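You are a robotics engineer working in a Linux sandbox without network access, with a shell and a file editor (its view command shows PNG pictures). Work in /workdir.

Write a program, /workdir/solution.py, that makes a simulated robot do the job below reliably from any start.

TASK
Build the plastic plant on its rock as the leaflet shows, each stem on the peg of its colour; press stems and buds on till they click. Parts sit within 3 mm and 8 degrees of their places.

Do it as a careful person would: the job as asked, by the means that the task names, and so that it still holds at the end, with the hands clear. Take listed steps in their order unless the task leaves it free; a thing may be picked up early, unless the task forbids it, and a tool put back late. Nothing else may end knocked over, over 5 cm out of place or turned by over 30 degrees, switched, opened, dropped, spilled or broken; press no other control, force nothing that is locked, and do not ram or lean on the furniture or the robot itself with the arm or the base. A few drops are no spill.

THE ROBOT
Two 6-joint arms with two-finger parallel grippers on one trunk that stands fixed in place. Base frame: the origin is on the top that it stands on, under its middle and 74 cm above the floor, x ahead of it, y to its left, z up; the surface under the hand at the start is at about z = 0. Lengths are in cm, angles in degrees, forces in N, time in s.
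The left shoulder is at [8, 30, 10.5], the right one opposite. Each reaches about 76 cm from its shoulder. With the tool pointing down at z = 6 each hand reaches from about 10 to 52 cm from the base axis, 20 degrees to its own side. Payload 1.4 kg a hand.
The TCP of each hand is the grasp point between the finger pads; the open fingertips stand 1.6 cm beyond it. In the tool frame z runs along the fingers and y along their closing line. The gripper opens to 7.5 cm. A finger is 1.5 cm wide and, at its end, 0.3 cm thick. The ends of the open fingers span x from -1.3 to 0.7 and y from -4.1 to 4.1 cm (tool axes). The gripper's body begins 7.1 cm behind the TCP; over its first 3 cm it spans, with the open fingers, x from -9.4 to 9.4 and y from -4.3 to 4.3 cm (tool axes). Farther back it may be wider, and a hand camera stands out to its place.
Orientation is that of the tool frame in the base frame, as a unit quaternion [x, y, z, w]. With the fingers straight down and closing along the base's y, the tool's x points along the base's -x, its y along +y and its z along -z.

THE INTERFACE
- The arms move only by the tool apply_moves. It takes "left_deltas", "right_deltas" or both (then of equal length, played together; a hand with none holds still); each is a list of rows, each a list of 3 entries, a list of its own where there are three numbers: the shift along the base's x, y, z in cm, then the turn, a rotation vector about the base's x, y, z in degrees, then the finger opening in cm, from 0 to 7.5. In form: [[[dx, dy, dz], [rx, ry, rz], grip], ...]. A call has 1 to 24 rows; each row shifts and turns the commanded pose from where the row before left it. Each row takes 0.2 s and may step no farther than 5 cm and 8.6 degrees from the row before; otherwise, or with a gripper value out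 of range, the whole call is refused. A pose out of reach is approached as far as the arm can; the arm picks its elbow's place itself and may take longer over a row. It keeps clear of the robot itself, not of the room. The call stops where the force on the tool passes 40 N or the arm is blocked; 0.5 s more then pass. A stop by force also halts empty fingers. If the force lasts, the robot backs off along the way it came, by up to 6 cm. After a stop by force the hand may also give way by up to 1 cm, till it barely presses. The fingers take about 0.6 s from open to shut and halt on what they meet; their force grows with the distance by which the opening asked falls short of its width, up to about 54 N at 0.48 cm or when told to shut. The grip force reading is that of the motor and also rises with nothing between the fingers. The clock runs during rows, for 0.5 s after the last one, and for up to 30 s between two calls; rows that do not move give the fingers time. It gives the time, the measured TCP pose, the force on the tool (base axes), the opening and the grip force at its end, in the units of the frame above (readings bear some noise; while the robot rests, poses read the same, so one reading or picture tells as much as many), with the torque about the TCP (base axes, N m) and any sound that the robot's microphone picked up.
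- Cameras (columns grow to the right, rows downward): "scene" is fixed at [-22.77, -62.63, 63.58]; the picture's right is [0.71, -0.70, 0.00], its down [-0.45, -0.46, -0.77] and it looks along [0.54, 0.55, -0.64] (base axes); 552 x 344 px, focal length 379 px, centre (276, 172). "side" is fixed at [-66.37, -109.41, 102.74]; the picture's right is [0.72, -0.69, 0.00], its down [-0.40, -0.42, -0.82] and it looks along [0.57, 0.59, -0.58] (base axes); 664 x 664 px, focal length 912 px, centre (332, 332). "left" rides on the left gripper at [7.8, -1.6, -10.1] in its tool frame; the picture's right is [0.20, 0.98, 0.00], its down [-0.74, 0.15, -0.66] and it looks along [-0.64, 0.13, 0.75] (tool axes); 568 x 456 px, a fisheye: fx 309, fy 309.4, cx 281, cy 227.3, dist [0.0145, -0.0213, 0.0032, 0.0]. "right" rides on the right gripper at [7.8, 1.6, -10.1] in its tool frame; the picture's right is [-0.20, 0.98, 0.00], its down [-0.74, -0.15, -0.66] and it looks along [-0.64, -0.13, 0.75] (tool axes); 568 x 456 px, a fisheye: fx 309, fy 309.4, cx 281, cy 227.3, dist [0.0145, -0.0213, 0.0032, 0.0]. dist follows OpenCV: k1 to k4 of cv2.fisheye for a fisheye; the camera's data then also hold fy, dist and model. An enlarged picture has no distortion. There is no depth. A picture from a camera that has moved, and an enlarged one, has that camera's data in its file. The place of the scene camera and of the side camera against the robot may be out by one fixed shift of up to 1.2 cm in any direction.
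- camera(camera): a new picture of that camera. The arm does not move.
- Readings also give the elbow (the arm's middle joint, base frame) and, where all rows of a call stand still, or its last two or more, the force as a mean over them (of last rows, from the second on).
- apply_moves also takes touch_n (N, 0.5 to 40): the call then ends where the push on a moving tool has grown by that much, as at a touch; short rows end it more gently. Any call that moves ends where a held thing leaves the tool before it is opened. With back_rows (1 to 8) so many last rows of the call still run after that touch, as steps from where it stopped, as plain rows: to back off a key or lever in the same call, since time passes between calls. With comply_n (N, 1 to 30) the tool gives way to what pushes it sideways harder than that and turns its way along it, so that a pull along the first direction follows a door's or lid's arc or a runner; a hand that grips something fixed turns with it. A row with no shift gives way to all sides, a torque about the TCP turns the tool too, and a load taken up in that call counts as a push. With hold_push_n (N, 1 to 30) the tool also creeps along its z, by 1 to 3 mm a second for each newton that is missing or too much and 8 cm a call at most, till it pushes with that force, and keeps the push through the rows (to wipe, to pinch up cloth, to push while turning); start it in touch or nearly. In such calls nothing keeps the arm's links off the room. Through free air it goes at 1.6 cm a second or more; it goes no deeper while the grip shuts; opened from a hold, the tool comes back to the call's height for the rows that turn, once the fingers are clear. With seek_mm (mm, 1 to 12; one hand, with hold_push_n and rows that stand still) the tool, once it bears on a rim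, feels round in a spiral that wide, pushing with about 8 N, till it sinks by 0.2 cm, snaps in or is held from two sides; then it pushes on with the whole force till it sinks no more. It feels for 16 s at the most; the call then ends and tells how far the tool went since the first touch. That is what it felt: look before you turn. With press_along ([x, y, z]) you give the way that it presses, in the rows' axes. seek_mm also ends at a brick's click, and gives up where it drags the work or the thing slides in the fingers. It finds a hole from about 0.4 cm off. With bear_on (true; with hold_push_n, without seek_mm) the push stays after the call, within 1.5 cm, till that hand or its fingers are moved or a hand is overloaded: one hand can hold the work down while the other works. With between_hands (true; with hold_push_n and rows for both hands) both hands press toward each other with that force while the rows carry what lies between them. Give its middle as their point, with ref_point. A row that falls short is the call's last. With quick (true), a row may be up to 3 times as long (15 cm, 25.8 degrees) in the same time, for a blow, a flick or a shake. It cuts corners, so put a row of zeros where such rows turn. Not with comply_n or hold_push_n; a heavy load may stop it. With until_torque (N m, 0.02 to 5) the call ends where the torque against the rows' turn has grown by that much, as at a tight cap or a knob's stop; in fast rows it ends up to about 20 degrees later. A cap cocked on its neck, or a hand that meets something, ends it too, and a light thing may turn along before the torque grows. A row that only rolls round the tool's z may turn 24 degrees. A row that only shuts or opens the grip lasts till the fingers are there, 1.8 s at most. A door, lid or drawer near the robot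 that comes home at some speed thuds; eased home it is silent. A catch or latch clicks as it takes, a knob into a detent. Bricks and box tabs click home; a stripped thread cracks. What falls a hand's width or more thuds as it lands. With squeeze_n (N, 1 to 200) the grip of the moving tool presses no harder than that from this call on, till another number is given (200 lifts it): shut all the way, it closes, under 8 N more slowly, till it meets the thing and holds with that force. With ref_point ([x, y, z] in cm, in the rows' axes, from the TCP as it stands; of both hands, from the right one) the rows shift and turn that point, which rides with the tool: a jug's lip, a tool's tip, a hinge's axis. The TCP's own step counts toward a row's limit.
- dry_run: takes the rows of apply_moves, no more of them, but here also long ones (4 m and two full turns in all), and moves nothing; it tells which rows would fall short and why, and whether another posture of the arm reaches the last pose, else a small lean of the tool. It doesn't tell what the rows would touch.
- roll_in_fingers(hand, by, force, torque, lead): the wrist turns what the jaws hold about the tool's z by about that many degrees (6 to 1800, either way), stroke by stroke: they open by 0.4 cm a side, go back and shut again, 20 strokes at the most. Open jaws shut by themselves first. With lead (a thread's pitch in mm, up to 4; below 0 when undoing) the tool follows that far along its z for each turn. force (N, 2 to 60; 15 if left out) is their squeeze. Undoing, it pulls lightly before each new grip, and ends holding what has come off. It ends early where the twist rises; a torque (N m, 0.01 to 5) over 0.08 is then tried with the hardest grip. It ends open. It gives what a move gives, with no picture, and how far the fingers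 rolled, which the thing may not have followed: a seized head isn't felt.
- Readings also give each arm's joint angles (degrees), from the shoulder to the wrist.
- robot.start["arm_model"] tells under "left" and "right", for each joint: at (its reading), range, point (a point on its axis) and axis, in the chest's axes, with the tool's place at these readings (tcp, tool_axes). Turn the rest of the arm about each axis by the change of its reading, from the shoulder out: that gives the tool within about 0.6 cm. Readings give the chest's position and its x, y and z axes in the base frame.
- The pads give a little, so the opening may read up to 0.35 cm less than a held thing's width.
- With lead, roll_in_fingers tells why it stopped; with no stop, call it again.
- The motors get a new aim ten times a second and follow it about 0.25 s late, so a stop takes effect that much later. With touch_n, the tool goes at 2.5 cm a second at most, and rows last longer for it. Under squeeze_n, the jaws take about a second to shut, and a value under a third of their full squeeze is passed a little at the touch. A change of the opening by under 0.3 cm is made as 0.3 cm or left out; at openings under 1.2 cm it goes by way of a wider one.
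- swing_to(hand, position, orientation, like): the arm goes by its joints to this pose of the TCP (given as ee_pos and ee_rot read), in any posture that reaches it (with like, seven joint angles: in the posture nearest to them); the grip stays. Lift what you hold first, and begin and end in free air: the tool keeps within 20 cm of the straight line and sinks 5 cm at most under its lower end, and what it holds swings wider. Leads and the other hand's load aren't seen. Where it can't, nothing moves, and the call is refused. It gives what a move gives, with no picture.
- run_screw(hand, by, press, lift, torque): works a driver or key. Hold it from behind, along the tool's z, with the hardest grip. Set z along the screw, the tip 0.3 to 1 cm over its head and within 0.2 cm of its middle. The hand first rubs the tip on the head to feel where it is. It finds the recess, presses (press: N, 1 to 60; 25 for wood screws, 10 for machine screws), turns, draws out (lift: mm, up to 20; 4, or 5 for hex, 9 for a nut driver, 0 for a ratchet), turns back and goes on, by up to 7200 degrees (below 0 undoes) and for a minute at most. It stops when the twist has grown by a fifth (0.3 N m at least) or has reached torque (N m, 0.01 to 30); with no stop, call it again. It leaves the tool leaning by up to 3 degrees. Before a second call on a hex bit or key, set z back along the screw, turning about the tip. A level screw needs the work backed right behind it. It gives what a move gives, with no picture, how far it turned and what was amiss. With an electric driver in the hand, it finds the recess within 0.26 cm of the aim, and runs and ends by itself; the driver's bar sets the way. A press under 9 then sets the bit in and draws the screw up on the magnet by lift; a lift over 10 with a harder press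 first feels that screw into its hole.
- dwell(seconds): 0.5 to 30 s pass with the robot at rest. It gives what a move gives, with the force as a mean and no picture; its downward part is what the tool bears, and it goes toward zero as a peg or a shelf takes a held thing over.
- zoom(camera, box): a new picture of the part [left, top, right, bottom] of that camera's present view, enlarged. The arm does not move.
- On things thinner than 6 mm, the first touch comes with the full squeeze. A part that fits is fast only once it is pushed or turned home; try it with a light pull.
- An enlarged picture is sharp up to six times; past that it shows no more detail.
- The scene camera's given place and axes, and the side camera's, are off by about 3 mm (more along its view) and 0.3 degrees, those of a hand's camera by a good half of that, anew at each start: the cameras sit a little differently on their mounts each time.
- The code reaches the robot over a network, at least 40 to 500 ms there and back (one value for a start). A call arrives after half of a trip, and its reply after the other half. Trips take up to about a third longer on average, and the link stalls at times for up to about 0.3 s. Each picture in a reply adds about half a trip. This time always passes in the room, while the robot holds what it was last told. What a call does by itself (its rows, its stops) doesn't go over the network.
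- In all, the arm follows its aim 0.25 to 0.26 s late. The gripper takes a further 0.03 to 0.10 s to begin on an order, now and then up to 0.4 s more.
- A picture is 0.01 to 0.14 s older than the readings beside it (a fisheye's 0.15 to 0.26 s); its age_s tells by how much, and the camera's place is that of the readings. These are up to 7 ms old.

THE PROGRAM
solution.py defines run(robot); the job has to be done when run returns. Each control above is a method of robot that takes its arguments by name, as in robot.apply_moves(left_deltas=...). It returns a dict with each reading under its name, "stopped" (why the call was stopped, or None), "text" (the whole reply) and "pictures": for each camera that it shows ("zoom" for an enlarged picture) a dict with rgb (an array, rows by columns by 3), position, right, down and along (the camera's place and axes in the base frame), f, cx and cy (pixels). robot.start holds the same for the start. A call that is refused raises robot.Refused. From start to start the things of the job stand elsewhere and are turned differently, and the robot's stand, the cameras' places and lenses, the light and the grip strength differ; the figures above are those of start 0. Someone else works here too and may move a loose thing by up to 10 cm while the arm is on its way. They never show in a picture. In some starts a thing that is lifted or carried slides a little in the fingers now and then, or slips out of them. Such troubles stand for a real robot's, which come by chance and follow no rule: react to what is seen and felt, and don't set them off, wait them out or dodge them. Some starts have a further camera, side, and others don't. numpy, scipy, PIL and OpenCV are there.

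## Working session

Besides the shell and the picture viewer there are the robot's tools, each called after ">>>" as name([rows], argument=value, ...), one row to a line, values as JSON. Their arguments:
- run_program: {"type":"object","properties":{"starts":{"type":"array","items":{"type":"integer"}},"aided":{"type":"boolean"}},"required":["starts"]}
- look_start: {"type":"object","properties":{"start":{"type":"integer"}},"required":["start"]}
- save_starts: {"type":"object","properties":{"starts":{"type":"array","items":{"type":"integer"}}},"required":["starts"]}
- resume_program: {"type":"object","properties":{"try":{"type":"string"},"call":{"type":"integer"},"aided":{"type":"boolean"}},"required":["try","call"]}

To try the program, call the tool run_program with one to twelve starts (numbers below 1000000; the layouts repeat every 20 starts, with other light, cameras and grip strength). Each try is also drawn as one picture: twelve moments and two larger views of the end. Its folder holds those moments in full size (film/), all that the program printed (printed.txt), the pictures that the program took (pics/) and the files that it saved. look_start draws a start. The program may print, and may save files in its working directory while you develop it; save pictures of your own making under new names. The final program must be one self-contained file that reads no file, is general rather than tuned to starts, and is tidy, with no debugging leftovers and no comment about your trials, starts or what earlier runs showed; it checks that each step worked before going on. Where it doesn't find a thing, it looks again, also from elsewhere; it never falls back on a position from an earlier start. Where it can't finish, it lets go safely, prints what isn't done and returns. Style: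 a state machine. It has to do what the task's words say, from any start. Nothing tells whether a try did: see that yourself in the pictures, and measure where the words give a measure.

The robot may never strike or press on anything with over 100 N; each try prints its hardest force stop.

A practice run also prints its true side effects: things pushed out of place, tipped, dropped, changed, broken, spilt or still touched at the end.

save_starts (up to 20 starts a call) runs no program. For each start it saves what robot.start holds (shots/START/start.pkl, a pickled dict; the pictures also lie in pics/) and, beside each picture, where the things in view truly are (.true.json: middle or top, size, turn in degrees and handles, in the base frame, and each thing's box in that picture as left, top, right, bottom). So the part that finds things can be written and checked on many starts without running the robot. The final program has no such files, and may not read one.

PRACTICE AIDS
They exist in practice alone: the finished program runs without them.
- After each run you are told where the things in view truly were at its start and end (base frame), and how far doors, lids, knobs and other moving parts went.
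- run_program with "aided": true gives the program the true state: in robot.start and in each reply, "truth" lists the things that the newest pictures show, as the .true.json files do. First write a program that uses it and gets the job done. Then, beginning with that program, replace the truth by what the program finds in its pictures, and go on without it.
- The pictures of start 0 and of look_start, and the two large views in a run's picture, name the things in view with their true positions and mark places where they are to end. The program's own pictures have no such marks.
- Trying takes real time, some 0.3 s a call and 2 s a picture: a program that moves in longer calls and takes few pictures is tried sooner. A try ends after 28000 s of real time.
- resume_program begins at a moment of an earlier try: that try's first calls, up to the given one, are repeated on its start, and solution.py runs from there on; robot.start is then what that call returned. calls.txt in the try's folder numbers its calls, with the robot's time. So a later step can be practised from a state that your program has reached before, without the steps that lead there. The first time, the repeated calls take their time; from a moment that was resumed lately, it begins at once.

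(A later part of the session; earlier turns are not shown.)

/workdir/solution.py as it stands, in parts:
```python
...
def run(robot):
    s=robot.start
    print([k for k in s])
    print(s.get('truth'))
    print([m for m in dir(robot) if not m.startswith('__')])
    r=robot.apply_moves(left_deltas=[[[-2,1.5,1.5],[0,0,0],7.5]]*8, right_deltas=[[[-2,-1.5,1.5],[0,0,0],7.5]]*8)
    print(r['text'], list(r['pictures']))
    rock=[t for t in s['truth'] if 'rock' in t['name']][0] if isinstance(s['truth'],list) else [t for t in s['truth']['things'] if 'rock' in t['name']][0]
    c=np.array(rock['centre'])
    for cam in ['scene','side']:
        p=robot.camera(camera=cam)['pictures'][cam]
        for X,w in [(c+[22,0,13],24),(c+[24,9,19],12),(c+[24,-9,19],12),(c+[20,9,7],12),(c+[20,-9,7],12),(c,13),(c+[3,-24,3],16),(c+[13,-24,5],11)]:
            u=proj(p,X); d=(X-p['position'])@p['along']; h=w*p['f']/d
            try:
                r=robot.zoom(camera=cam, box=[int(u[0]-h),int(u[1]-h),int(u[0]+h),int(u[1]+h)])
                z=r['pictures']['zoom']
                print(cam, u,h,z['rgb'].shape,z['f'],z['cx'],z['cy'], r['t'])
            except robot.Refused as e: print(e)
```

>>> run_program(starts=[7], aided=true)

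```text
start 7: the program crashed; ended at 3 s after 3 calls; force stops 0; side effects: none; picture: runs/003_start7/film.png
truly, at the start (base frame, cm): cast rock base middle [33.0, -3.0, 1.4], turned -90.0 degrees; broad green leaf ring middle [45.0, 13.8, 1.3], turned 90.0 degrees; feathery teal leaf ring middle [45.0, 21.7, 1.3], turned 113.0 degrees; feathery teal leaf ring middle [36.0, 21.7, 1.3], turned 136.0 degrees; red leaf ring middle [33.7, -27.7, 1.3], turned 159.0 degrees; small yellow leaf ring middle [33.8, -35.7, 1.3], turned -178.0 degrees; broad green leaf ring middle [36.0, 29.6, 1.3], turned 101.0 degrees; broad green leaf ring middle [36.0, 13.8, 1.3], turned 124.0 degrees; feathery teal leaf ring middle [27.0, 29.6, 1.3], turned 147.0 degrees; feathery teal leaf ring middle [27.0, 21.7, 1.3], turned 170.0 degrees; red leaf ring middle [26.5, -41.7, 1.0], turned -149.0 degrees; small yellow leaf ring middle [33.8, -19.7, 1.3], turned -144.0 degrees; broad green leaf ring middle [27.0, 13.8, 1.3], turned 112.0 degrees; red leaf ring middle [26.6, -19.6, 1.3], turned 135.0 degrees; small yellow leaf ring middle [26.7, -27.7, 1.3], turned 158.0 degrees; black plant stem middle [46.0, -35.7, 6.3], turned -90.0 degrees
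truly, at the end (base frame, cm): cast rock base middle [33.0, -3.0, 1.4], turned -90.0 degrees; broad green leaf ring middle [45.0, 13.8, 1.3], turned 90.0 degrees; feathery teal leaf ring middle [45.0, 21.7, 1.3], turned 113.0 degrees; feathery teal leaf ring middle [36.0, 21.7, 1.3], turned 136.0 degrees; red leaf ring middle [33.7, -27.7, 1.3], turned 159.0 degrees; small yellow leaf ring middle [33.8, -35.7, 1.3], turned -178.0 degrees; broad green leaf ring middle [36.0, 29.6, 1.3], turned 101.0 degrees; broad green leaf ring middle [36.0, 13.8, 1.3], turned 124.0 degrees; feathery teal leaf ring middle [27.0, 29.6, 1.3], turned 147.0 degrees; feathery teal leaf ring middle [27.0, 21.7, 1.3], turned 170.0 degrees; red leaf ring middle [26.5, -41.7, 1.0], turned -149.0 degrees; small yellow leaf ring middle [33.8, -19.7, 1.3], turned -144.0 degrees; broad green leaf ring middle [27.0, 13.8, 1.3], turned 112.0 degrees; red leaf ring middle [26.6, -19.6, 1.3], turned 135.0 degrees; small yellow leaf ring middle [26.7, -27.7, 1.3], turned 158.0 degrees; black plant stem middle [46.0, -35.7, 6.3], turned -90.0 degrees
'centre': [27.0, 29.6, 1.3], 'size': [5.8, 5.4, 1.8], 'yaw': 147.0, 'tilt': 0, 'foot_top_z': [0.4, 2.2]}, {'name': 'feathery teal leaf ring', 'centre': [27.0, 21.7, 1.3], 'size': [5.8, 5.4, 1.8], 'yaw': 170.0, 'tilt': 0, 'foot_top_z': [0.4, 2.2]}, {'name': 'red leaf ring', 'centre': [26.5, -41.7, 1.0], 'size': [4.8, 4.9, 1.8], 'yaw': -149.0, 'tilt': 16, 'foot_top_z': [-0.7, 2.8]}, {'name': 'small yellow leaf ring', 'centre': [33.8, -19.7, 1.3], 'size': [4.2, 4.2, 1.8], 'yaw': -144.0, 'tilt': 0, 'foot_top_z': [0.4, 2.2]}, {'name': 'broad green leaf ring', 'centre': [27.0, 13.8, 1.3], 'size': [6.2, 5.4, 1.8], 'yaw': 112.0, 'tilt': 0, 'foot_top_z': [0.4, 2.2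]}, {'name': 'red leaf ring', 'centre': [26.6, -19.6, 1.3], 'size': [4.8, 4.9, 1.8], 'yaw': 135.0, 'tilt': 0, 'foot_top_z': [0.4, 2.2]}, {'name': 'small yellow leaf ring', 'centre': [26.7, -27.7, 1.3], 'size': [4.2, 4.2, 1.8], 'yaw': 158.0, 'tilt': 0, 'foot_top_z': [0.4, 2.2]}, {'name': 'black plant stem', 'centre': [46.0, -35.7, 6.3], 'size': [1.4, 1.4, 11.7], 'yaw': -90.0, 'tilt': 0, 'foot_top_z': [0.4, 12.1]}]
['Refused', '_answer', '_n', 'start']
t: 1.6
left_ee_pos: [32.57, 35.1, 16.86]
left_ee_rot: [-0.012, 1.0, -0.005, 0.002]
left_force: [4.1, 0.3, 2.3]
left_moment: [-0.02, -0.05, 0.05]
left_gripper_width: 7.5
left_grip_force: 0.0
left_joint angles: [-9.8, 9.8, 0.0, 83.9, 86.2, 89.4, -8.6]
left_elbow: [12.39, 31.1, 36.5]
right_ee_pos: [33.71, -34.01, 16.82]
right_ee_rot: [0.009, 1.0, 0.007, -0.006]
right_force: [4.9, 1.1, 3.4]
right_moment: [0.02, -0.04, -0.05]
right_gripper_width: 7.5
right_grip_force: 0.1
right_joint angles: [-7.6, 12.9, 0.0, 80.5, 87.4, 89.2, -6.6]
right_elbow: [13.79, -31.0, 36.2]
right hand out of reach, approached as far as the arm can: row 4 (row 4: joint 4 at its end (1 is at the shoulder); short by 2.0 cm and 0.0 degrees)
left joints allow a turn about the tool's z of: [110.0, -130.0]
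right joints allow a turn about the tool's z of: [130.0, -110.0]
chest position: [0.0, 0.01, 10.5]
chest axes: [[1.0, 0.0, 0.0], [0.0, 1.0, 0.0], [0.0, 0.0, 1.0]] []
Traceback (most recent call last):
  File "solution.py", line 23, in run
    print(cam, u,h,z['rgb'].shape,z['f'],z['cx'],z['cy'], r['t'])
                                                          ~^^^^^
KeyError: 't'
```

```bash
cd /workdir; sed -i "s/, r\['t'\])/, list(r))/; s/print(s.get('truth'))//" solution.py; ls runs/003_start7 runs/003_start7/*/; cat runs/003_start7/calls.txt
```

```text
runs/003_start7:
calls.txt
film
film.png
pics
printed.txt
solution.py

runs/003_start7/film/:
00_0s.png
01_0s.png
02_0s.png
03_2s.png
04_2s.png
05_2s.png
06_2s.png
07_2s.png
08_2s.png
09_3s.png
10_3s.png
11_3s.png

runs/003_start7/pics/:
000_left.json
000_left.png
000_right.json
000_right.png
000_scene.json
000_scene.png
000_side.json
000_side.png
002_scene.json
002_scene.png
003_zoom.json
003_zoom.png
1 1.6 s apply_moves
2 2.0 s camera
3 2.4 s zoom
```

>>> run_program(starts=[7], aided=true)

```text
start 7: the program ran to its end; ended at 11 s after 19 calls; force stops 0; side effects: none; picture: runs/004_start7/film.png
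truly, at the start (base frame, cm): cast rock base middle [33.0, -3.0, 1.4], turned -90.0 degrees; broad green leaf ring middle [45.0, 13.8, 1.3], turned 90.0 degrees; feathery teal leaf ring middle [45.0, 21.7, 1.3], turned 113.0 degrees; feathery teal leaf ring middle [36.0, 21.7, 1.3], turned 136.0 degrees; red leaf ring middle [33.7, -27.7, 1.3], turned 159.0 degrees; small yellow leaf ring middle [33.8, -35.7, 1.3], turned -178.0 degrees; broad green leaf ring middle [36.0, 29.6, 1.3], turned 101.0 degrees; broad green leaf ring middle [36.0, 13.8, 1.3], turned 124.0 degrees; feathery teal leaf ring middle [27.0, 29.6, 1.3], turned 147.0 degrees; feathery teal leaf ring middle [27.0, 21.7, 1.3], turned 170.0 degrees; red leaf ring middle [26.5, -41.7, 1.0], turned -149.0 degrees; small yellow leaf ring middle [33.8, -19.7, 1.3], turned -144.0 degrees; broad green leaf ring middle [27.0, 13.8, 1.3], turned 112.0 degrees; red leaf ring middle [26.6, -19.6, 1.3], turned 135.0 degrees; small yellow leaf ring middle [26.7, -27.7, 1.3], turned 158.0 degrees; black plant stem middle [46.0, -35.7, 6.3], turned -90.0 degrees
truly, at the end (base frame, cm): cast rock base middle [33.0, -3.0, 1.4], turned -90.0 degrees; broad green leaf ring middle [45.0, 13.8, 1.3], turned 90.0 degrees; feathery teal leaf ring middle [45.0, 21.7, 1.3], turned 113.0 degrees; feathery teal leaf ring middle [36.0, 21.7, 1.3], turned 136.0 degrees; red leaf ring middle [33.7, -27.7, 1.3], turned 159.0 degrees; small yellow leaf ring middle [33.8, -35.7, 1.3], turned -178.0 degrees; broad green leaf ring middle [36.0, 29.6, 1.3], turned 101.0 degrees; broad green leaf ring middle [36.0, 13.8, 1.3], turned 124.0 degrees; feathery teal leaf ring middle [27.0, 29.6, 1.3], turned 147.0 degrees;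 feathery teal leaf ring middle [27.0, 21.7, 1.3], turned 170.0 degrees; red leaf ring middle [26.5, -41.7, 1.0], turned -149.0 degrees; small yellow leaf ring middle [33.8, -19.7, 1.3], turned -144.0 degrees; broad green leaf ring middle [27.0, 13.8, 1.3], turned 112.0 degrees; red leaf ring middle [26.6, -19.6, 1.3], turned 135.0 degrees; small yellow leaf ring middle [26.7, -27.7, 1.3], turned 158.0 degrees; black plant stem middle [46.0, -35.7, 6.3], turned -90.0 degrees
t has an f, cx and cy of its own', 'truth', 'pictures']
scene [366.09521517  99.20438306] 43.635331886470304 (344, 552, 3) 1868.5 -77.9 462.6 ['stopped', 'text', '3.95 times; it has an f, cx and cy of its own', 'truth', 'pictures']
scene [306.82445906 106.45724355] 38.895339172851166 (344, 552, 3) 2084.1 143.7 463.1 ['stopped', 'text', '4.41 times; it has an f, cx and cy of its own', 'truth', 'pictures']
scene [351.22421466 136.91792471] 41.27761076175265 (344, 552, 3) 1958.6 -32.8 319.1 ['stopped', 'text', '4.14 times; it has an f, cx and cy of its own', 'truth', 'pictures']
scene [279.93247777 171.34182823] 44.47846301752773 (344, 552, 3) 1826.5 262.5 177.8 ['stopped', 'text', '3.86 times; it has an f, cx and cy of its own', 'truth', 'pictures']
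scene [350.3358516  208.26633467] 60.042780322169826 (344, 552, 3) 1354.7 63.9 68.8 ['stopped', 'text', '2.87 times; it has an f, cx and cy of its own', 'truth', 'pictures']
scene [375.34326643 183.44602343] 40.355449332109394 (344, 552, 3) 2032.0 -147.5 124.7 ['stopped', 'text', '4.30 times; it has an f, cx and cy of its own', 'truth', 'pictures']
side [239.14542   249.6070174] 123.3642570243536 (664, 664, 3) 2452.1 583.4 555.1 ['stopped', 'text', '2.69 times; it has an f, cx and cy of its own', 'truth', 'pictures']
side [191.99236134 239.82804213] 64.37559515918156 (664, 664, 3) 4695.2 1055.2 808.1 ['stopped', 'text', '5.15 times; it has an f, cx and cy of its own', 'truth', 'pictures']
side [267.14409763 201.50564606] 61.26828678329198 (664, 664, 3) 4924.2 685.6 1039.2 ['stopped', 'text', '5.40 times; it has an f, cx and cy of its own', 'truth', 'pictures']
side [210.76593136 298.3626172 ] 62.10159891704125 (664, 664, 3) 4884.5 985.3 514.1 ['stopped', 'text', '5.35 times; it has an f, cx and cy of its own', 'truth', 'pictures']
side [282.51118277 258.60055322] 59.20499894767042 (664, 664, 3) 5132.8 613.4 748.4 ['stopped', 'text', '5.63 times; it has an f, cx and cy of its own', 'truth', 'pictures']
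side [314.41945733 356.544034  ] 67.84892092575186 (664, 664, 3) 4453.5 419.9 214.8 ['stopped', 'text', '4.88 times; it has an f, cx and cy of its own', 'truth', 'pictures']
side [393.31612306 282.04542289] 78.55797924367847 (664, 664, 3) 3857.8 76.1 545.6 ['stopped', 'text', '4.23 times; it has an f, cx and cy of its own', 'truth', 'pictures']
side [359.92529736 251.25821526] 52.88581588050549 (664, 664, 3) 5713.9 159.7 839.4 ['stopped', 'text', '6.26 times; it has an f, cx and cy of its own', 'truth', 'pictures']
```

```bash
cd /workdir; ls runs/004_start7/pics | grep png | tr '\n' ' '; python3 -c "
import cv2,numpy as np
r='runs/004_start7/pics/'
a=[cv2.imread(r+f'{i:03d}_zoom.png') for i in range(3,11)]
cv2.imwrite('tmp/a.png',np.vstack([np.hstack(a[0:3]),np.hstack(a[3:6]),np.hstack(a[6:8]+[a[0]*0])]))
a=[cv2.imread(r+f'{i:03d}_zoom.png') for i in range(12,20)]
cv2.imwrite('tmp/b.png',np.vstack([np.hstack(a[0:3]),np.hstack(a[3:6]),np.hstack(a[6:8]+[a[0]*0])]))
"
```

```text
000_left.png 000_right.png 000_scene.png 000_side.png 002_scene.png 003_zoom.png 004_zoom.png 005_zoom.png 006_zoom.png 007_zoom.png 008_zoom.png 009_zoom.png 010_zoom.png 011_side.png 012_zoom.png 014_zoom.png 015_zoom.png 016_zoom.png 017_zoom.png 018_zoom.png 019_zoom.png 020_zoom.png [ WARN:0@0.153] global loadsave.cpp:275 findDecoder imread_('runs/004_start7/pics/013_zoom.png'): can't open/read file: check file path/integrity
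Traceback (most recent call last):
  File "<string>", line 7, in <module>
    cv2.imwrite('tmp/b.png',np.vstack([np.hstack(a[0:3]),np.hstack(a[3:6]),np.hstack(a[6:8]+[a[0]*0])]))
                                       ~~~~~~~~~^^^^^^^^
ValueError: all the input arrays must have same number of dimensions, but the array at index 0 has 3 dimension(s) and the array at index 1 has 1 dimension(s)
```

View /workdir/tmp/a.png

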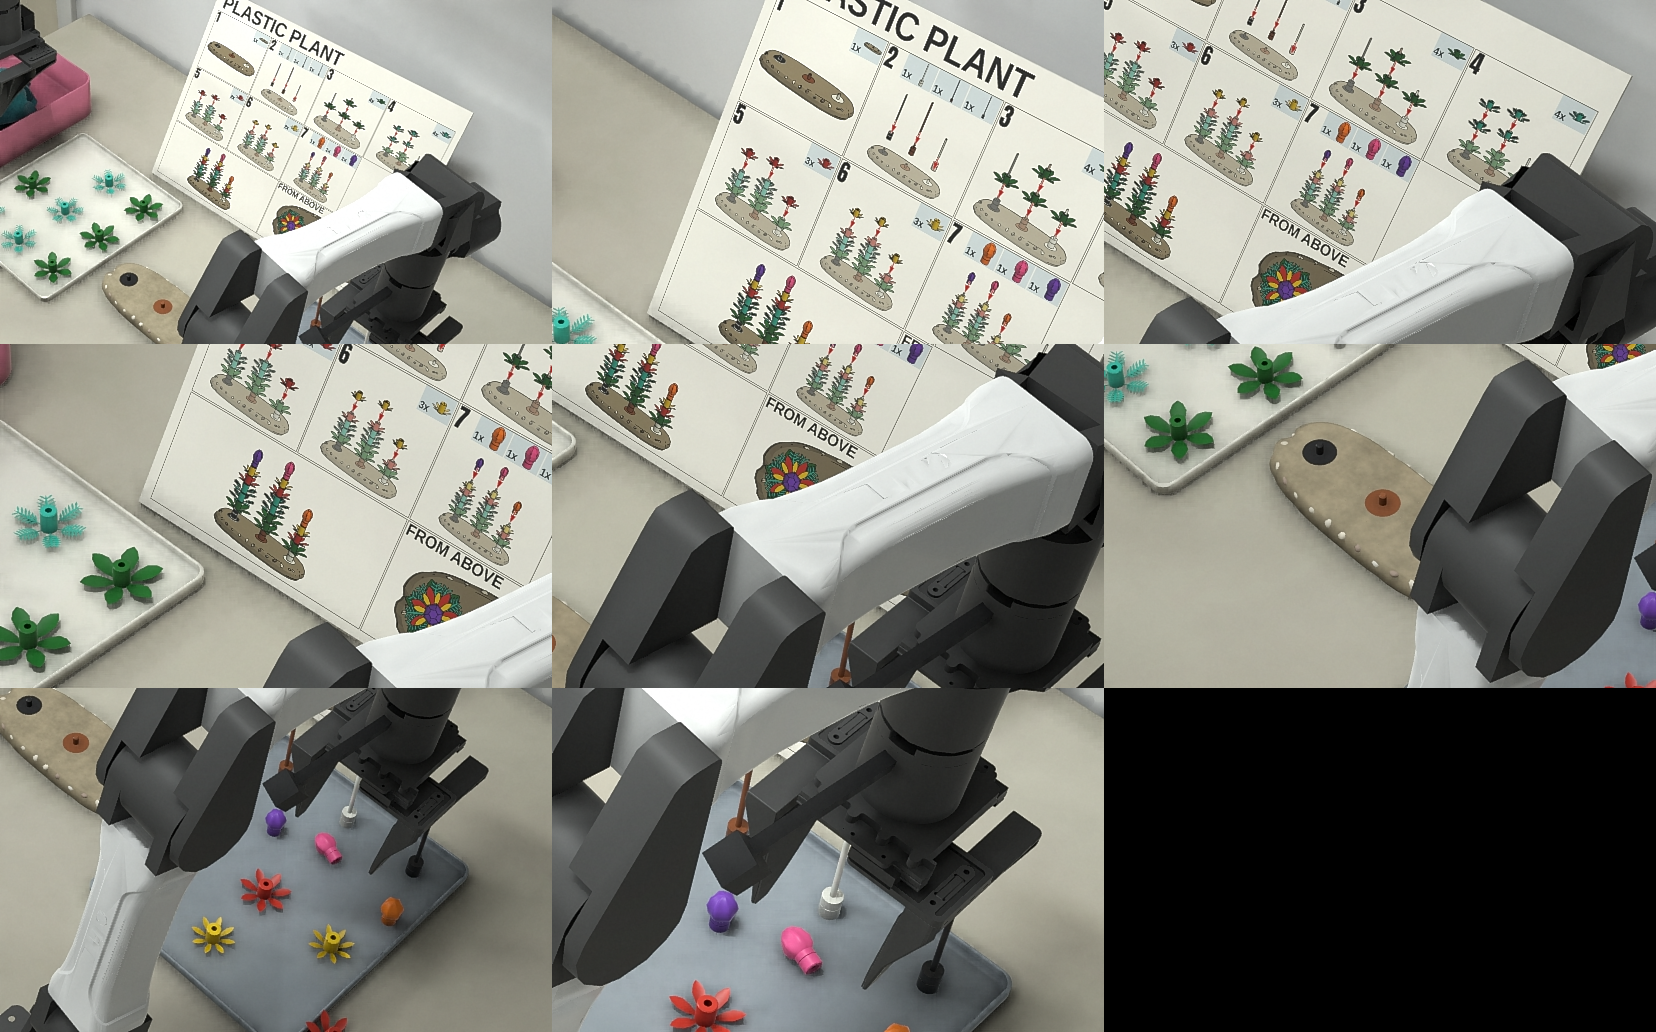

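View /workdir/tmp/b.png

```text
The path /workdir/tmp/b.png does not exist. Please provide a valid path.
```

```bash
cd /workdir; mkdir -p dev; cat > dev/kin.py <<'EOF'
import numpy as np, pickle
from scipy.spatial.transform import Rotation as Rot
class Kin:
    def __init__(s, m, chest):
        s.idx=[i for i in range(7) if np.linalg.norm(m['axis'][i])>0.5]
        s.q0=np.array(m['at'])[s.idx]; s.rng=np.array(m['range'])[s.idx]
        s.p=np.array(m['point'])[s.idx]+chest; a=np.array(m['axis'])[s.idx]; s.a=a/np.linalg.norm(a,axis=1)[:,None]
        s.tcp=np.array(m['tcp'])+chest; s.R=Rot.from_matrix(np.array(m['tool_axes']).T).as_matrix()
    def fk(s,q,full=False):
        R=np.eye(3); t=np.zeros(3); P=[];A=[]
        for i in range(6):
            P.append(R@s.p[i]+t); A.append(R@s.a[i])
            Ri=Rot.from_rotvec(s.a[i]*np.radians(q[i]-s.q0[i])).as_matrix()
            t=t+R@(s.p[i]-Ri@s.p[i]); R=R@Ri
        x=R@s.tcp+t; Rt=R@s.R
        if full: return x,Rt,np.array(P),np.array(A)
        return x,Rt
    def ik(s,x,R,q=None,it=60):
        q=s.q0.copy() if q is None else np.array(q,float)
        for k in range(it):
            xx,RR,P,A=s.fk(q,True)
            e=np.r_[x-xx,20*Rot.from_matrix(R@RR.T).as_rotvec()]
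            if np.linalg.norm(e)<1e-3: break
            J=np.vstack([np.cross(A,xx-P).T,20*A.T])
            dq=np.degrees(np.linalg.solve(J.T@J+1*np.eye(6),J.T@e))
            q=q+dq*min(1,20/np.abs(dq).max())
        return q,np.linalg.norm(e)
def down(yaw=0,pitch=0,roll=0):
    return Rot.from_euler('ZYX',[yaw,-pitch,roll],degrees=True).as_matrix()@np.diag([-1.,1,-1])
if __name__=='__main__':
    d=pickle.load(open('/workdir/shots/0/start.pkl','rb'))
    k=Kin(d['arm_model']['right'],np.array([0,0,10.5]))
    print(k.fk(k.q0), k.ik(np.array([33.71,-34.01,16.82]),Rot.from_quat([0.009,1,0.007,-0.006]).as_matrix()))
    np.set_printoptions(precision=0,suppress=True,linewidth=200)
    for pitch in [0,15,30,45,90]:
      print('pitch',pitch)
      for z in [1,5,10,14,17,20,24,28]:
        row=''
        for r in range(8,72,3):
            q,e=k.ik(np.array([6+r,-30,z]),down(0,pitch))
            m=min((q-k.rng[:,0]).min(),(k.rng[:,1]-q).min())
            row+=f'{m:4.0f}' if e<0.05 else '   x'
        print(f'{z:3d}',row)
      print('   ',''.join(f'{r:4d}' for r in range(8,72,3)))
EOF
python3 dev/kin.py
```

```text
(array([ 39.86, -29.36,  12.12]), array([[-0.99982885,  0.00598299, -0.01750633],
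       [ 0.00571706,  0.99986811,  0.0152015 ],
       [ 0.01759497,  0.01509882, -0.99973119]])) (array([-7.61991608, 12.88995255, 80.4732595 , 87.42241877, 89.28948267,
       -6.59108586]), np.float64(0.00048297461616006107))
pitch 0
  1   22  26  31  37  40  39  38  36  34  31  27  22  15  -0   x   x   x   x   x   x   x   x
  5   20  24  27  29  30  30  29  28  25  22  18  13   5   x   x   x   x   x   x   x   x   x
 10    8  12  15  17  18  18  18  17  15  12   7   1   x   x   x   x   x   x   x   x   x   x
 14   -0   3   6   8   9   9   9   7   5   2  -3 -15   x   x   x   x   x   x   x   x   x   x
 17   -6  -3  -1   1   2   2   2   0  -2  -6 -14   x   x   x   x   x   x   x   x   x   x   x
 20  -12  -9  -7  -6  -5  -5  -5  -7 -10 -16   x   x   x   x   x   x   x   x   x   x   x   x
 24  -21 -18 -16 -15 -14 -15 -16 -19 -26   x   x   x   x   x   x   x   x   x   x   x   x   x
 28  -29 -27 -26 -25 -25 -27 -31   x   x   x   x   x   x   x   x   x   x   x   x   x   x   x
       8  11  14  17  20  23  26  29  32  35  38  41  44  47  50  53  56  59  62  65  68  71
pitch 15
  1   16  18  22  26  31  37  43  50  53  51  48  45  42  37  30  17   x   x   x   x   x   x
  5   20  27  30  34  38  43  44  44  44  42  40  37  33  28  20   x   x   x   x   x   x   x
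 10   11  17  22  26  29  31  32  33  32  31  29  26  22  16   x   x   x   x   x   x   x   x
 14    4   9  13  17  20  22  23  23  23  22  20  17  12   1   x   x   x   x   x   x   x   x
 17   -1   4   7  11  13  15  16  17  16  15  12   8   1   x   x   x   x   x   x   x   x   x
 20   -6  -2   2   5   7   8   9  10   9   7   4  -2   x   x   x   x   x   x   x   x   x   x
 24  -13 -10  -7  -4  -2  -1  -0  -1  -2  -5 -11   x   x   x   x   x   x   x   x   x   x   x
 28  -21 -18 -15 -13 -12 -11 -11 -13 -16   x   x   x   x   x   x   x   x   x   x   x   x   x
       8  11  14  17  20  23  26  29  32  35  38  41  44  47  50  53  56  59  62  65  68  71
pitch 30
  1    9  12  13  15  19  23  29  34  41  48  55  62  66  63  59  55  48  34   x   x   x   x
  5   14  21  22  24  27  31  36  41  47  53  60  60  58  55  51  47  40   x   x   x   x   x
 10   13  21  28  34  38  41  46  49  50  51  50  49  47  45  41  35  25   x   x   x   x   x
 14    8  15  21  26  31  35  38  40  41  42  41  40  38  35  31  23   x   x   x   x   x   x
 17    4  10  16  21  25  28  31  33  34  35  34  33  31  28  22   x   x   x   x   x   x   x
 20    0   6  11  15  19  22  25  26  27  28  27  26  23  19   8   x   x   x   x   x   x   x
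 24   -5  -1   4   8  11  14  16  17  18  18  17  15  10   x   x   x   x   x   x   x   x   x
 28  -12  -8  -4  -0   2   5   7   8   8   7   5  -1   x   x   x   x   x   x   x   x   x   x
       8  11  14  17  20  23  26  29  32  35  38  41  44  47  50  53  56  59  62  65  68  71
pitch 45
  1  -19  -8   5   5   7  10  14  19  25  31  38  45  52  60  69  78  78  72  59  38   x   x
  5   -8   1  12  14  15  18  21  26  31  37  43  50  57  65  73  76  72  67  53  26   x   x
 10    3  10  18  26  27  29  32  36  40  45  51  57  64  70  68  65  62  56  40   x   x   x
 14   11  17  23  30  36  38  41  44  48  53  59  63  63  62  60  57  53  46   x   x   x   x
 17   10  17  24  30  36  42  46  50  53  55  56  56  56  55  53  50  45  34   x   x   x   x
 20    7  14  20  26  31  36  40  43  46  48  49  49  49  48  46  42  36   x   x   x   x   x
 24    3   9  14  20  24  28  32  35  37  39  40  40  39  38  35  29   x   x   x   x   x   x
 28   -2   3   8  13  17  21  24  27  29  30  30  30  29  26  20   x   x   x   x   x   x   x
       8  11  14  17  20  23  26  29  32  35  38  41  44  47  50  53  56  59  62  65  68  71
pitch 90
  1  -83 -89 -95-104-115 -32-114 -81 -56 -40 -29 -21 -14  -8  -2   4   9  14  20  25  31  38
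  5  -72 -75 -78 -82 -85 -87   x -55 -31 -20 -13  -7  -2   2   7  11  16  20  25  30  36  43
 10  -55 -56 -55 -51 -42 -21 -10  -8  -3   3   9  12  14  16  19  22  26  29  34  38  43  49
 14  -43 -41 -38 -32 -22  -6  -1  -0   3   8  13  19  26  28  29  32  34  37  41  45  50  56
 17  -34 -32 -28 -21 -12   1   5   6   9  13  18  23  29  36  37  39  41  43  47  50  55  61
 20  -26 -23 -19 -12  -4   6  12  13  15  19  23  28  33  40  45  46  47  50  53  56  61  60
 24  -15 -13  -8  -3   4  12  22  22  24  27  30  35  40  46  52  55  56  58  61  64  68  53
 28   -6  -3   1   5  11  18  26  32  33  36  39  43  48  53  59  64  65  67  69  72  59  40
       8  11  14  17  20  23  26  29  32  35  38  41  44  47  50  53  56  59  62  65  68  71
```

```bash
cd /workdir; cat > dev/xlib.py <<'EOF'
import numpy as np, pickle, cv2
from scipy.spatial.transform import Rotation as Rot
np.set_printoptions(precision=2,suppress=True,linewidth=200)
def down(yaw=0,pitch=0,roll=0):
    return Rot.from_euler('ZYX',[yaw,-pitch,roll],degrees=True).as_matrix()@np.diag([-1.,1,-1])
def proj(p, X):
    d=np.asarray(X,float)-p['position']
    x,y,z=d@p['right'],d@p['down'],d@p['along']
    if p.get('model')=='fisheye':
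        r=np.hypot(x,y)+1e-12; th=np.arctan2(r,z); k=p['dist']
        td=th*(1+k[0]*th**2+k[1]*th**4+k[2]*th**6+k[3]*th**8)
        return np.stack([p['cx']+p['f']*td*x/r,p['cy']+p['fy']*td*y/r],-1)
    return np.stack([p['cx']+p['f']*x/z,p['cy']+p['f']*y/z],-1)
class X:
    def __init__(s,robot):
        s.r=robot; s.s=robot.start; s.grip={'left':7.5,'right':7.5}; s.log=[]
    def pose(s,h): return np.array(s.s[h+'_ee_pos']),Rot.from_quat(s.s[h+'_ee_rot']).as_matrix()
    def rows(s,h,rows,**kw):
        r=s.r.apply_moves(**{h+'_deltas':rows},**kw); s.s=r
        s.grip[h]=rows[-1][2]
        extra=[l for l in r['text'].split('\n') if not (l.startswith(('left_','right_','chest','t:')) or 'joints allow' in l)]
        if r['stopped'] or extra: print('   >>',r['stopped'],extra)
        return r
    def step(s,h,d,rv=(0,0,0),grip=None,n=None,**kw):
        d=np.array(d,float); rv=np.array(rv,float); g=s.grip[h] if grip is None else grip
        n=n or int(max(1,np.ceil(np.linalg.norm(d)/3),np.ceil(np.linalg.norm(rv)/7)))
        return s.rows(h,[[(d/n).tolist(),(rv/n).tolist(),g]]*n,**kw)
    def go(s,h,p,R=None,grip=None,**kw):
        x,Rc=s.pose(h); R=Rc if R is None else R
        return s.step(h,np.array(p)-x,Rot.from_matrix(R@Rc.T).as_rotvec(degrees=True),grip,**kw)
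    def show(s,h,t=''):
        x,R=s.pose(h); print(t,h,'t',s.s['t'],x,Rot.from_matrix(R@np.diag([-1.,1,-1])).as_euler('ZYX',degrees=True),'F',s.s[h+'_force'],'q',s.s[h+'_joint angles'],'w',s.s[h+'_gripper_width'],s.s[h+'_grip_force'])
    def cam(s,c): return s.r.camera(camera=c)['pictures'][c]
    def zoom(s,c,u,h):
        return s.r.zoom(camera=c,box=[int(u[0]-h),int(u[1]-h*.8),int(u[0]+h),int(u[1]+h*.8)])['pictures']['zoom']
EOF
cat > dev/e1.py <<'EOF'
def run(robot):
    x=X(robot)
    h='left'
    x.show(h)
    for i in range(3):
        x.step(h,[0,0,0]); x.show(h,'zero')
    for i in range(5):
        x.step(h,[-0.2,0,0]); x.show(h,'x-')
    for i in range(5):
        x.step(h,[0,0,0.2]); x.show(h,'z+')
    x.go(h,[38,22,20],down(-10,35)); x.show(h)
    x.go(h,[39,5,26],down(-25,40)); x.show(h)
    x.step(h,[0,0,0],n=2)
    p=x.cam(h)
    for u in [(150,60),(280,60),(410,60),(150,160),(280,160),(410,160)]:
        x.zoom(h,u,70)
    x.go(h,[38,22,20],down(-10,35)); x.show(h)
    h='right'
    x.go(h,[36,-29,22],down(0,35)); x.show(h)
    x.go(h,[40,-8,24],down(20,40)); x.show(h)
    x.step(h,[0,0,0],n=2)
    p=x.cam(h)
    for u in [(150,60),(280,60),(410,60),(150,160),(280,160),(410,160)]:
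        x.zoom(h,u,70)
EOF
cat dev/xlib.py dev/e1.py > solution.py
```

```text
(no output)
```

>>> run_program(starts=[7])

```text
start 7: the program ran to its end; ended at 35 s after 34 calls; force stops 0; side effects: none; picture: runs/005_start7/film.png
truly, at the start (base frame, cm): cast rock base middle [33.0, -3.0, 1.4], turned -90.0 degrees; broad green leaf ring middle [45.0, 13.8, 1.3], turned 90.0 degrees; feathery teal leaf ring middle [45.0, 21.7, 1.3], turned 113.0 degrees; feathery teal leaf ring middle [36.0, 21.7, 1.3], turned 136.0 degrees; red leaf ring middle [33.7, -27.7, 1.3], turned 159.0 degrees; small yellow leaf ring middle [33.8, -35.7, 1.3], turned -178.0 degrees; broad green leaf ring middle [36.0, 29.6, 1.3], turned 101.0 degrees; broad green leaf ring middle [36.0, 13.8, 1.3], turned 124.0 degrees; feathery teal leaf ring middle [27.0, 29.6, 1.3], turned 147.0 degrees; feathery teal leaf ring middle [27.0, 21.7, 1.3], turned 170.0 degrees; red leaf ring middle [26.5, -41.7, 1.0], turned -149.0 degrees; small yellow leaf ring middle [33.8, -19.7, 1.3], turned -144.0 degrees; broad green leaf ring middle [27.0, 13.8, 1.3], turned 112.0 degrees; red leaf ring middle [26.6, -19.6, 1.3], turned 135.0 degrees; small yellow leaf ring middle [26.7, -27.7, 1.3], turned 158.0 degrees; black plant stem middle [46.0, -35.7, 6.3], turned -90.0 degrees
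truly, at the end (base frame, cm): cast rock base middle [33.0, -3.0, 1.4], turned -90.0 degrees; broad green leaf ring middle [45.0, 13.8, 1.3], turned 90.0 degrees; feathery teal leaf ring middle [45.0, 21.7, 1.3], turned 113.0 degrees; feathery teal leaf ring middle [36.0, 21.7, 1.3], turned 136.0 degrees; red leaf ring middle [33.7, -27.7, 1.3], turned 159.0 degrees; small yellow leaf ring middle [33.8, -35.7, 1.3], turned -178.0 degrees; broad green leaf ring middle [36.0, 29.6, 1.3], turned 101.0 degrees; broad green leaf ring middle [36.0, 13.8, 1.3], turned 124.0 degrees; feathery teal leaf ring middle [27.0, 29.6, 1.3], turned 147.0 degrees; feathery teal leaf ring middle [27.0, 21.7, 1.3], turned 170.0 degrees; red leaf ring middle [26.5, -41.7, 1.0], turned -149.0 degrees; small yellow leaf ring middle [33.8, -19.7, 1.3], turned -144.0 degrees; broad green leaf ring middle [27.0, 13.8, 1.3], turned 112.0 degrees; red leaf ring middle [26.6, -19.6, 1.3], turned 135.0 degrees; small yellow leaf ring middle [26.7, -27.7, 1.3], turned 158.0 degrees; black plant stem middle [46.0, -35.7, 6.3], turned -90.0 degrees
 left t 0.0 [39.8  29.32 11.16] [ 0.34  0.58 -0.8 ] F [0.1, -0.5, -0.2] q [0.6, 25.2, 0.0, 76.8, 78.5, 89.2, 1.0] w 7.5 0.0
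zero left t 0.9 [39.8  29.29 11.16] [ 0.34  0.58 -0.8 ] F [0.2, 0.4, 0.5] q [0.7, 25.2, 0.0, 76.8, 78.5, 89.2, 1.1] w 7.5 0.1
zero left t 2.0 [39.8  29.29 11.16] [ 0.34  0.58 -0.8 ] F [0.7, 0.7, 0.4] q [0.7, 25.2, 0.0, 76.8, 78.5, 89.2, 1.1] w 7.5 0.0
zero left t 3.0 [39.8  29.29 11.16] [ 0.34  0.58 -0.8 ] F [0.1, 0.1, 0.3] q [0.7, 25.2, 0.0, 76.8, 78.5, 89.2, 1.1] w 7.5 0.1
x- left t 4.1 [39.81 29.27 11.17] [ 0.34  0.46 -0.8 ] F [1.8, 0.0, 1.4] q [0.7, 25.2, 0.0, 76.8, 78.5, 89.2, 1.1] w 7.5 0.1
x- left t 5.2 [39.74 29.31 11.12] [ 0.45  0.81 -0.8 ] F [4.6, 0.1, 1.8] q [0.7, 25.2, 0.0, 77.1, 78.5, 89.2, 1.1] w 7.5 0.0
x- left t 6.2 [39.49 29.32 10.91] [ 0.45  1.26 -0.8 ] F [6.5, -0.3, 2.7] q [0.6, 25.2, 0.0, 77.6, 78.6, 89.2, 1.0] w 7.5 0.1
x- left t 7.3 [39.13 29.28 10.64] [ 0.33  2.18 -0.8 ] F [7.0, 0.2, 1.7] q [0.7, 25.1, 0.0, 78.5, 78.6, 89.2, 1.1] w 7.5 0.2
x- left t 8.3 [38.94 29.33 10.69] [ 0.44  2.07 -0.79] F [6.6, 0.4, 1.6] q [0.6, 24.6, 0.0, 79.1, 78.4, 89.2, 1.0] w 7.5 0.0
z+ left t 9.3 [38.9  29.29 10.79] [ 0.45  1.84 -0.79] F [5.3, -0.5, 1.1] q [0.7, 24.3, 0.0, 79.2, 78.4, 89.2, 1.1] w 7.5 0.1
z+ left t 10.4 [38.88 29.28 10.8 ] [ 0.44  2.07 -0.79] F [3.5, 0.2, 0.7] q [0.7, 24.3, 0.0, 79.2, 78.5, 89.2, 1.1] w 7.5 0.1
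z+ left t 11.4 [38.86 29.28 10.82] [ 0.44  2.07 -0.79] F [3.1, 0.7, -1.2] q [0.7, 24.3, 0.0, 79.2, 78.5, 89.2, 1.1] w 7.5 0.1
z+ left t 12.5 [38.83 29.29 10.84] [ 0.44  2.07 -0.79] F [0.5, -0.2, -2.0] q [0.7, 24.3, 0.0, 79.1, 78.6, 89.2, 1.1] w 7.5 0.0
z+ left t 13.6 [38.69 29.28 10.92] [ 0.44  2.41 -0.79] F [-0.6, -0.3, -2.6] q [0.7, 24.3, 0.0, 79.1, 79.0, 89.2, 1.1] w 7.5 0.1
 left t 15.8 [37.81 22.01 21.2 ] [-10.82 -35.23  -0.42] F [2.7, -0.2, 3.2] q [14.6, -8.2, 0.0, 96.5, 56.5, 91.8, 3.1] w 7.5 0.0
 left t 17.9 [39.42  4.78 25.86] [-24.95 -42.55  -0.2 ] F [-3.1, 2.9, -4.7] q [39.7, 8.8, 0.0, 71.6, 58.0, 99.7, 11.0] w 7.5 0.2
 left t 25.0 [38.24 22.06 19.96] [ -8.57 -33.27   0.65] F [4.0, -1.3, 3.3] q [15.2, -6.1, 0.0, 96.8, 56.2, 94.3, 5.7] w 7.5 0.0
 right t 27.1 [ 35.65 -28.98  22.48] [  0.5  -33.83   0.33] F [2.2, -1.3, 3.1] q [2.1, -12.6, 0.0, 96.3, 62.5, 90.6, 1.4] w 7.5 0.0
 right t 29.7 [39.76 -8.84 22.96] [ 20.42 -39.63  -0.26] F [-2.3, -3.8, -3.5] q [34.8, 4.7, 0.0, 81.7, 55.0, 99.4, 11.2] w 7.5 0.1
```

```bash
cd /workdir; cat > dev/mont.py <<'EOF'
import sys,glob,cv2,numpy as np,os
# usage: mont.py run [cols] [from] [to] [scale] [filter]
run=sorted(glob.glob(f'/workdir/runs/{int(sys.argv[1]):03d}_*'))[0]
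cols=int(sys.argv[2]) if len(sys.argv)>2 else 3
a=int(sys.argv[3]) if len(sys.argv)>3 else 1
b=int(sys.argv[4]) if len(sys.argv)>4 else 99999
sc=float(sys.argv[5]) if len(sys.argv)>5 else 1
flt=sys.argv[6] if len(sys.argv)>6 else ''
fs=[f for f in glob.glob(run+'/pics/*.png') if a<=int(os.path.basename(f).split('_')[0])<=b and flt in os.path.basename(f)]
fs.sort(key=lambda f:int(os.path.basename(f).split('_')[0]))
W,H=int(568*sc),int(456*sc)
ims=[]
for f in fs:
    im=cv2.imread(f); s=min(W/im.shape[1],H/im.shape[0]); im=cv2.resize(im,None,fx=s,fy=s,interpolation=cv2.INTER_AREA)
    o=np.zeros((H,W,3),np.uint8); o[:im.shape[0],:im.shape[1]]=im[:H,:W]
    cv2.putText(o,os.path.basename(f)[:-4],(3,14),0,.5,(0,255,255),1); ims.append(o)
while len(ims)%cols: ims.append(ims[0]*0)
cv2.imwrite('/workdir/tmp/m.png',np.vstack([np.hstack(ims[i:i+cols]) for i in range(0,len(ims),cols)]))
print(len(fs))
EOF
python3 dev/mont.py 5 4
```

```text
14
```

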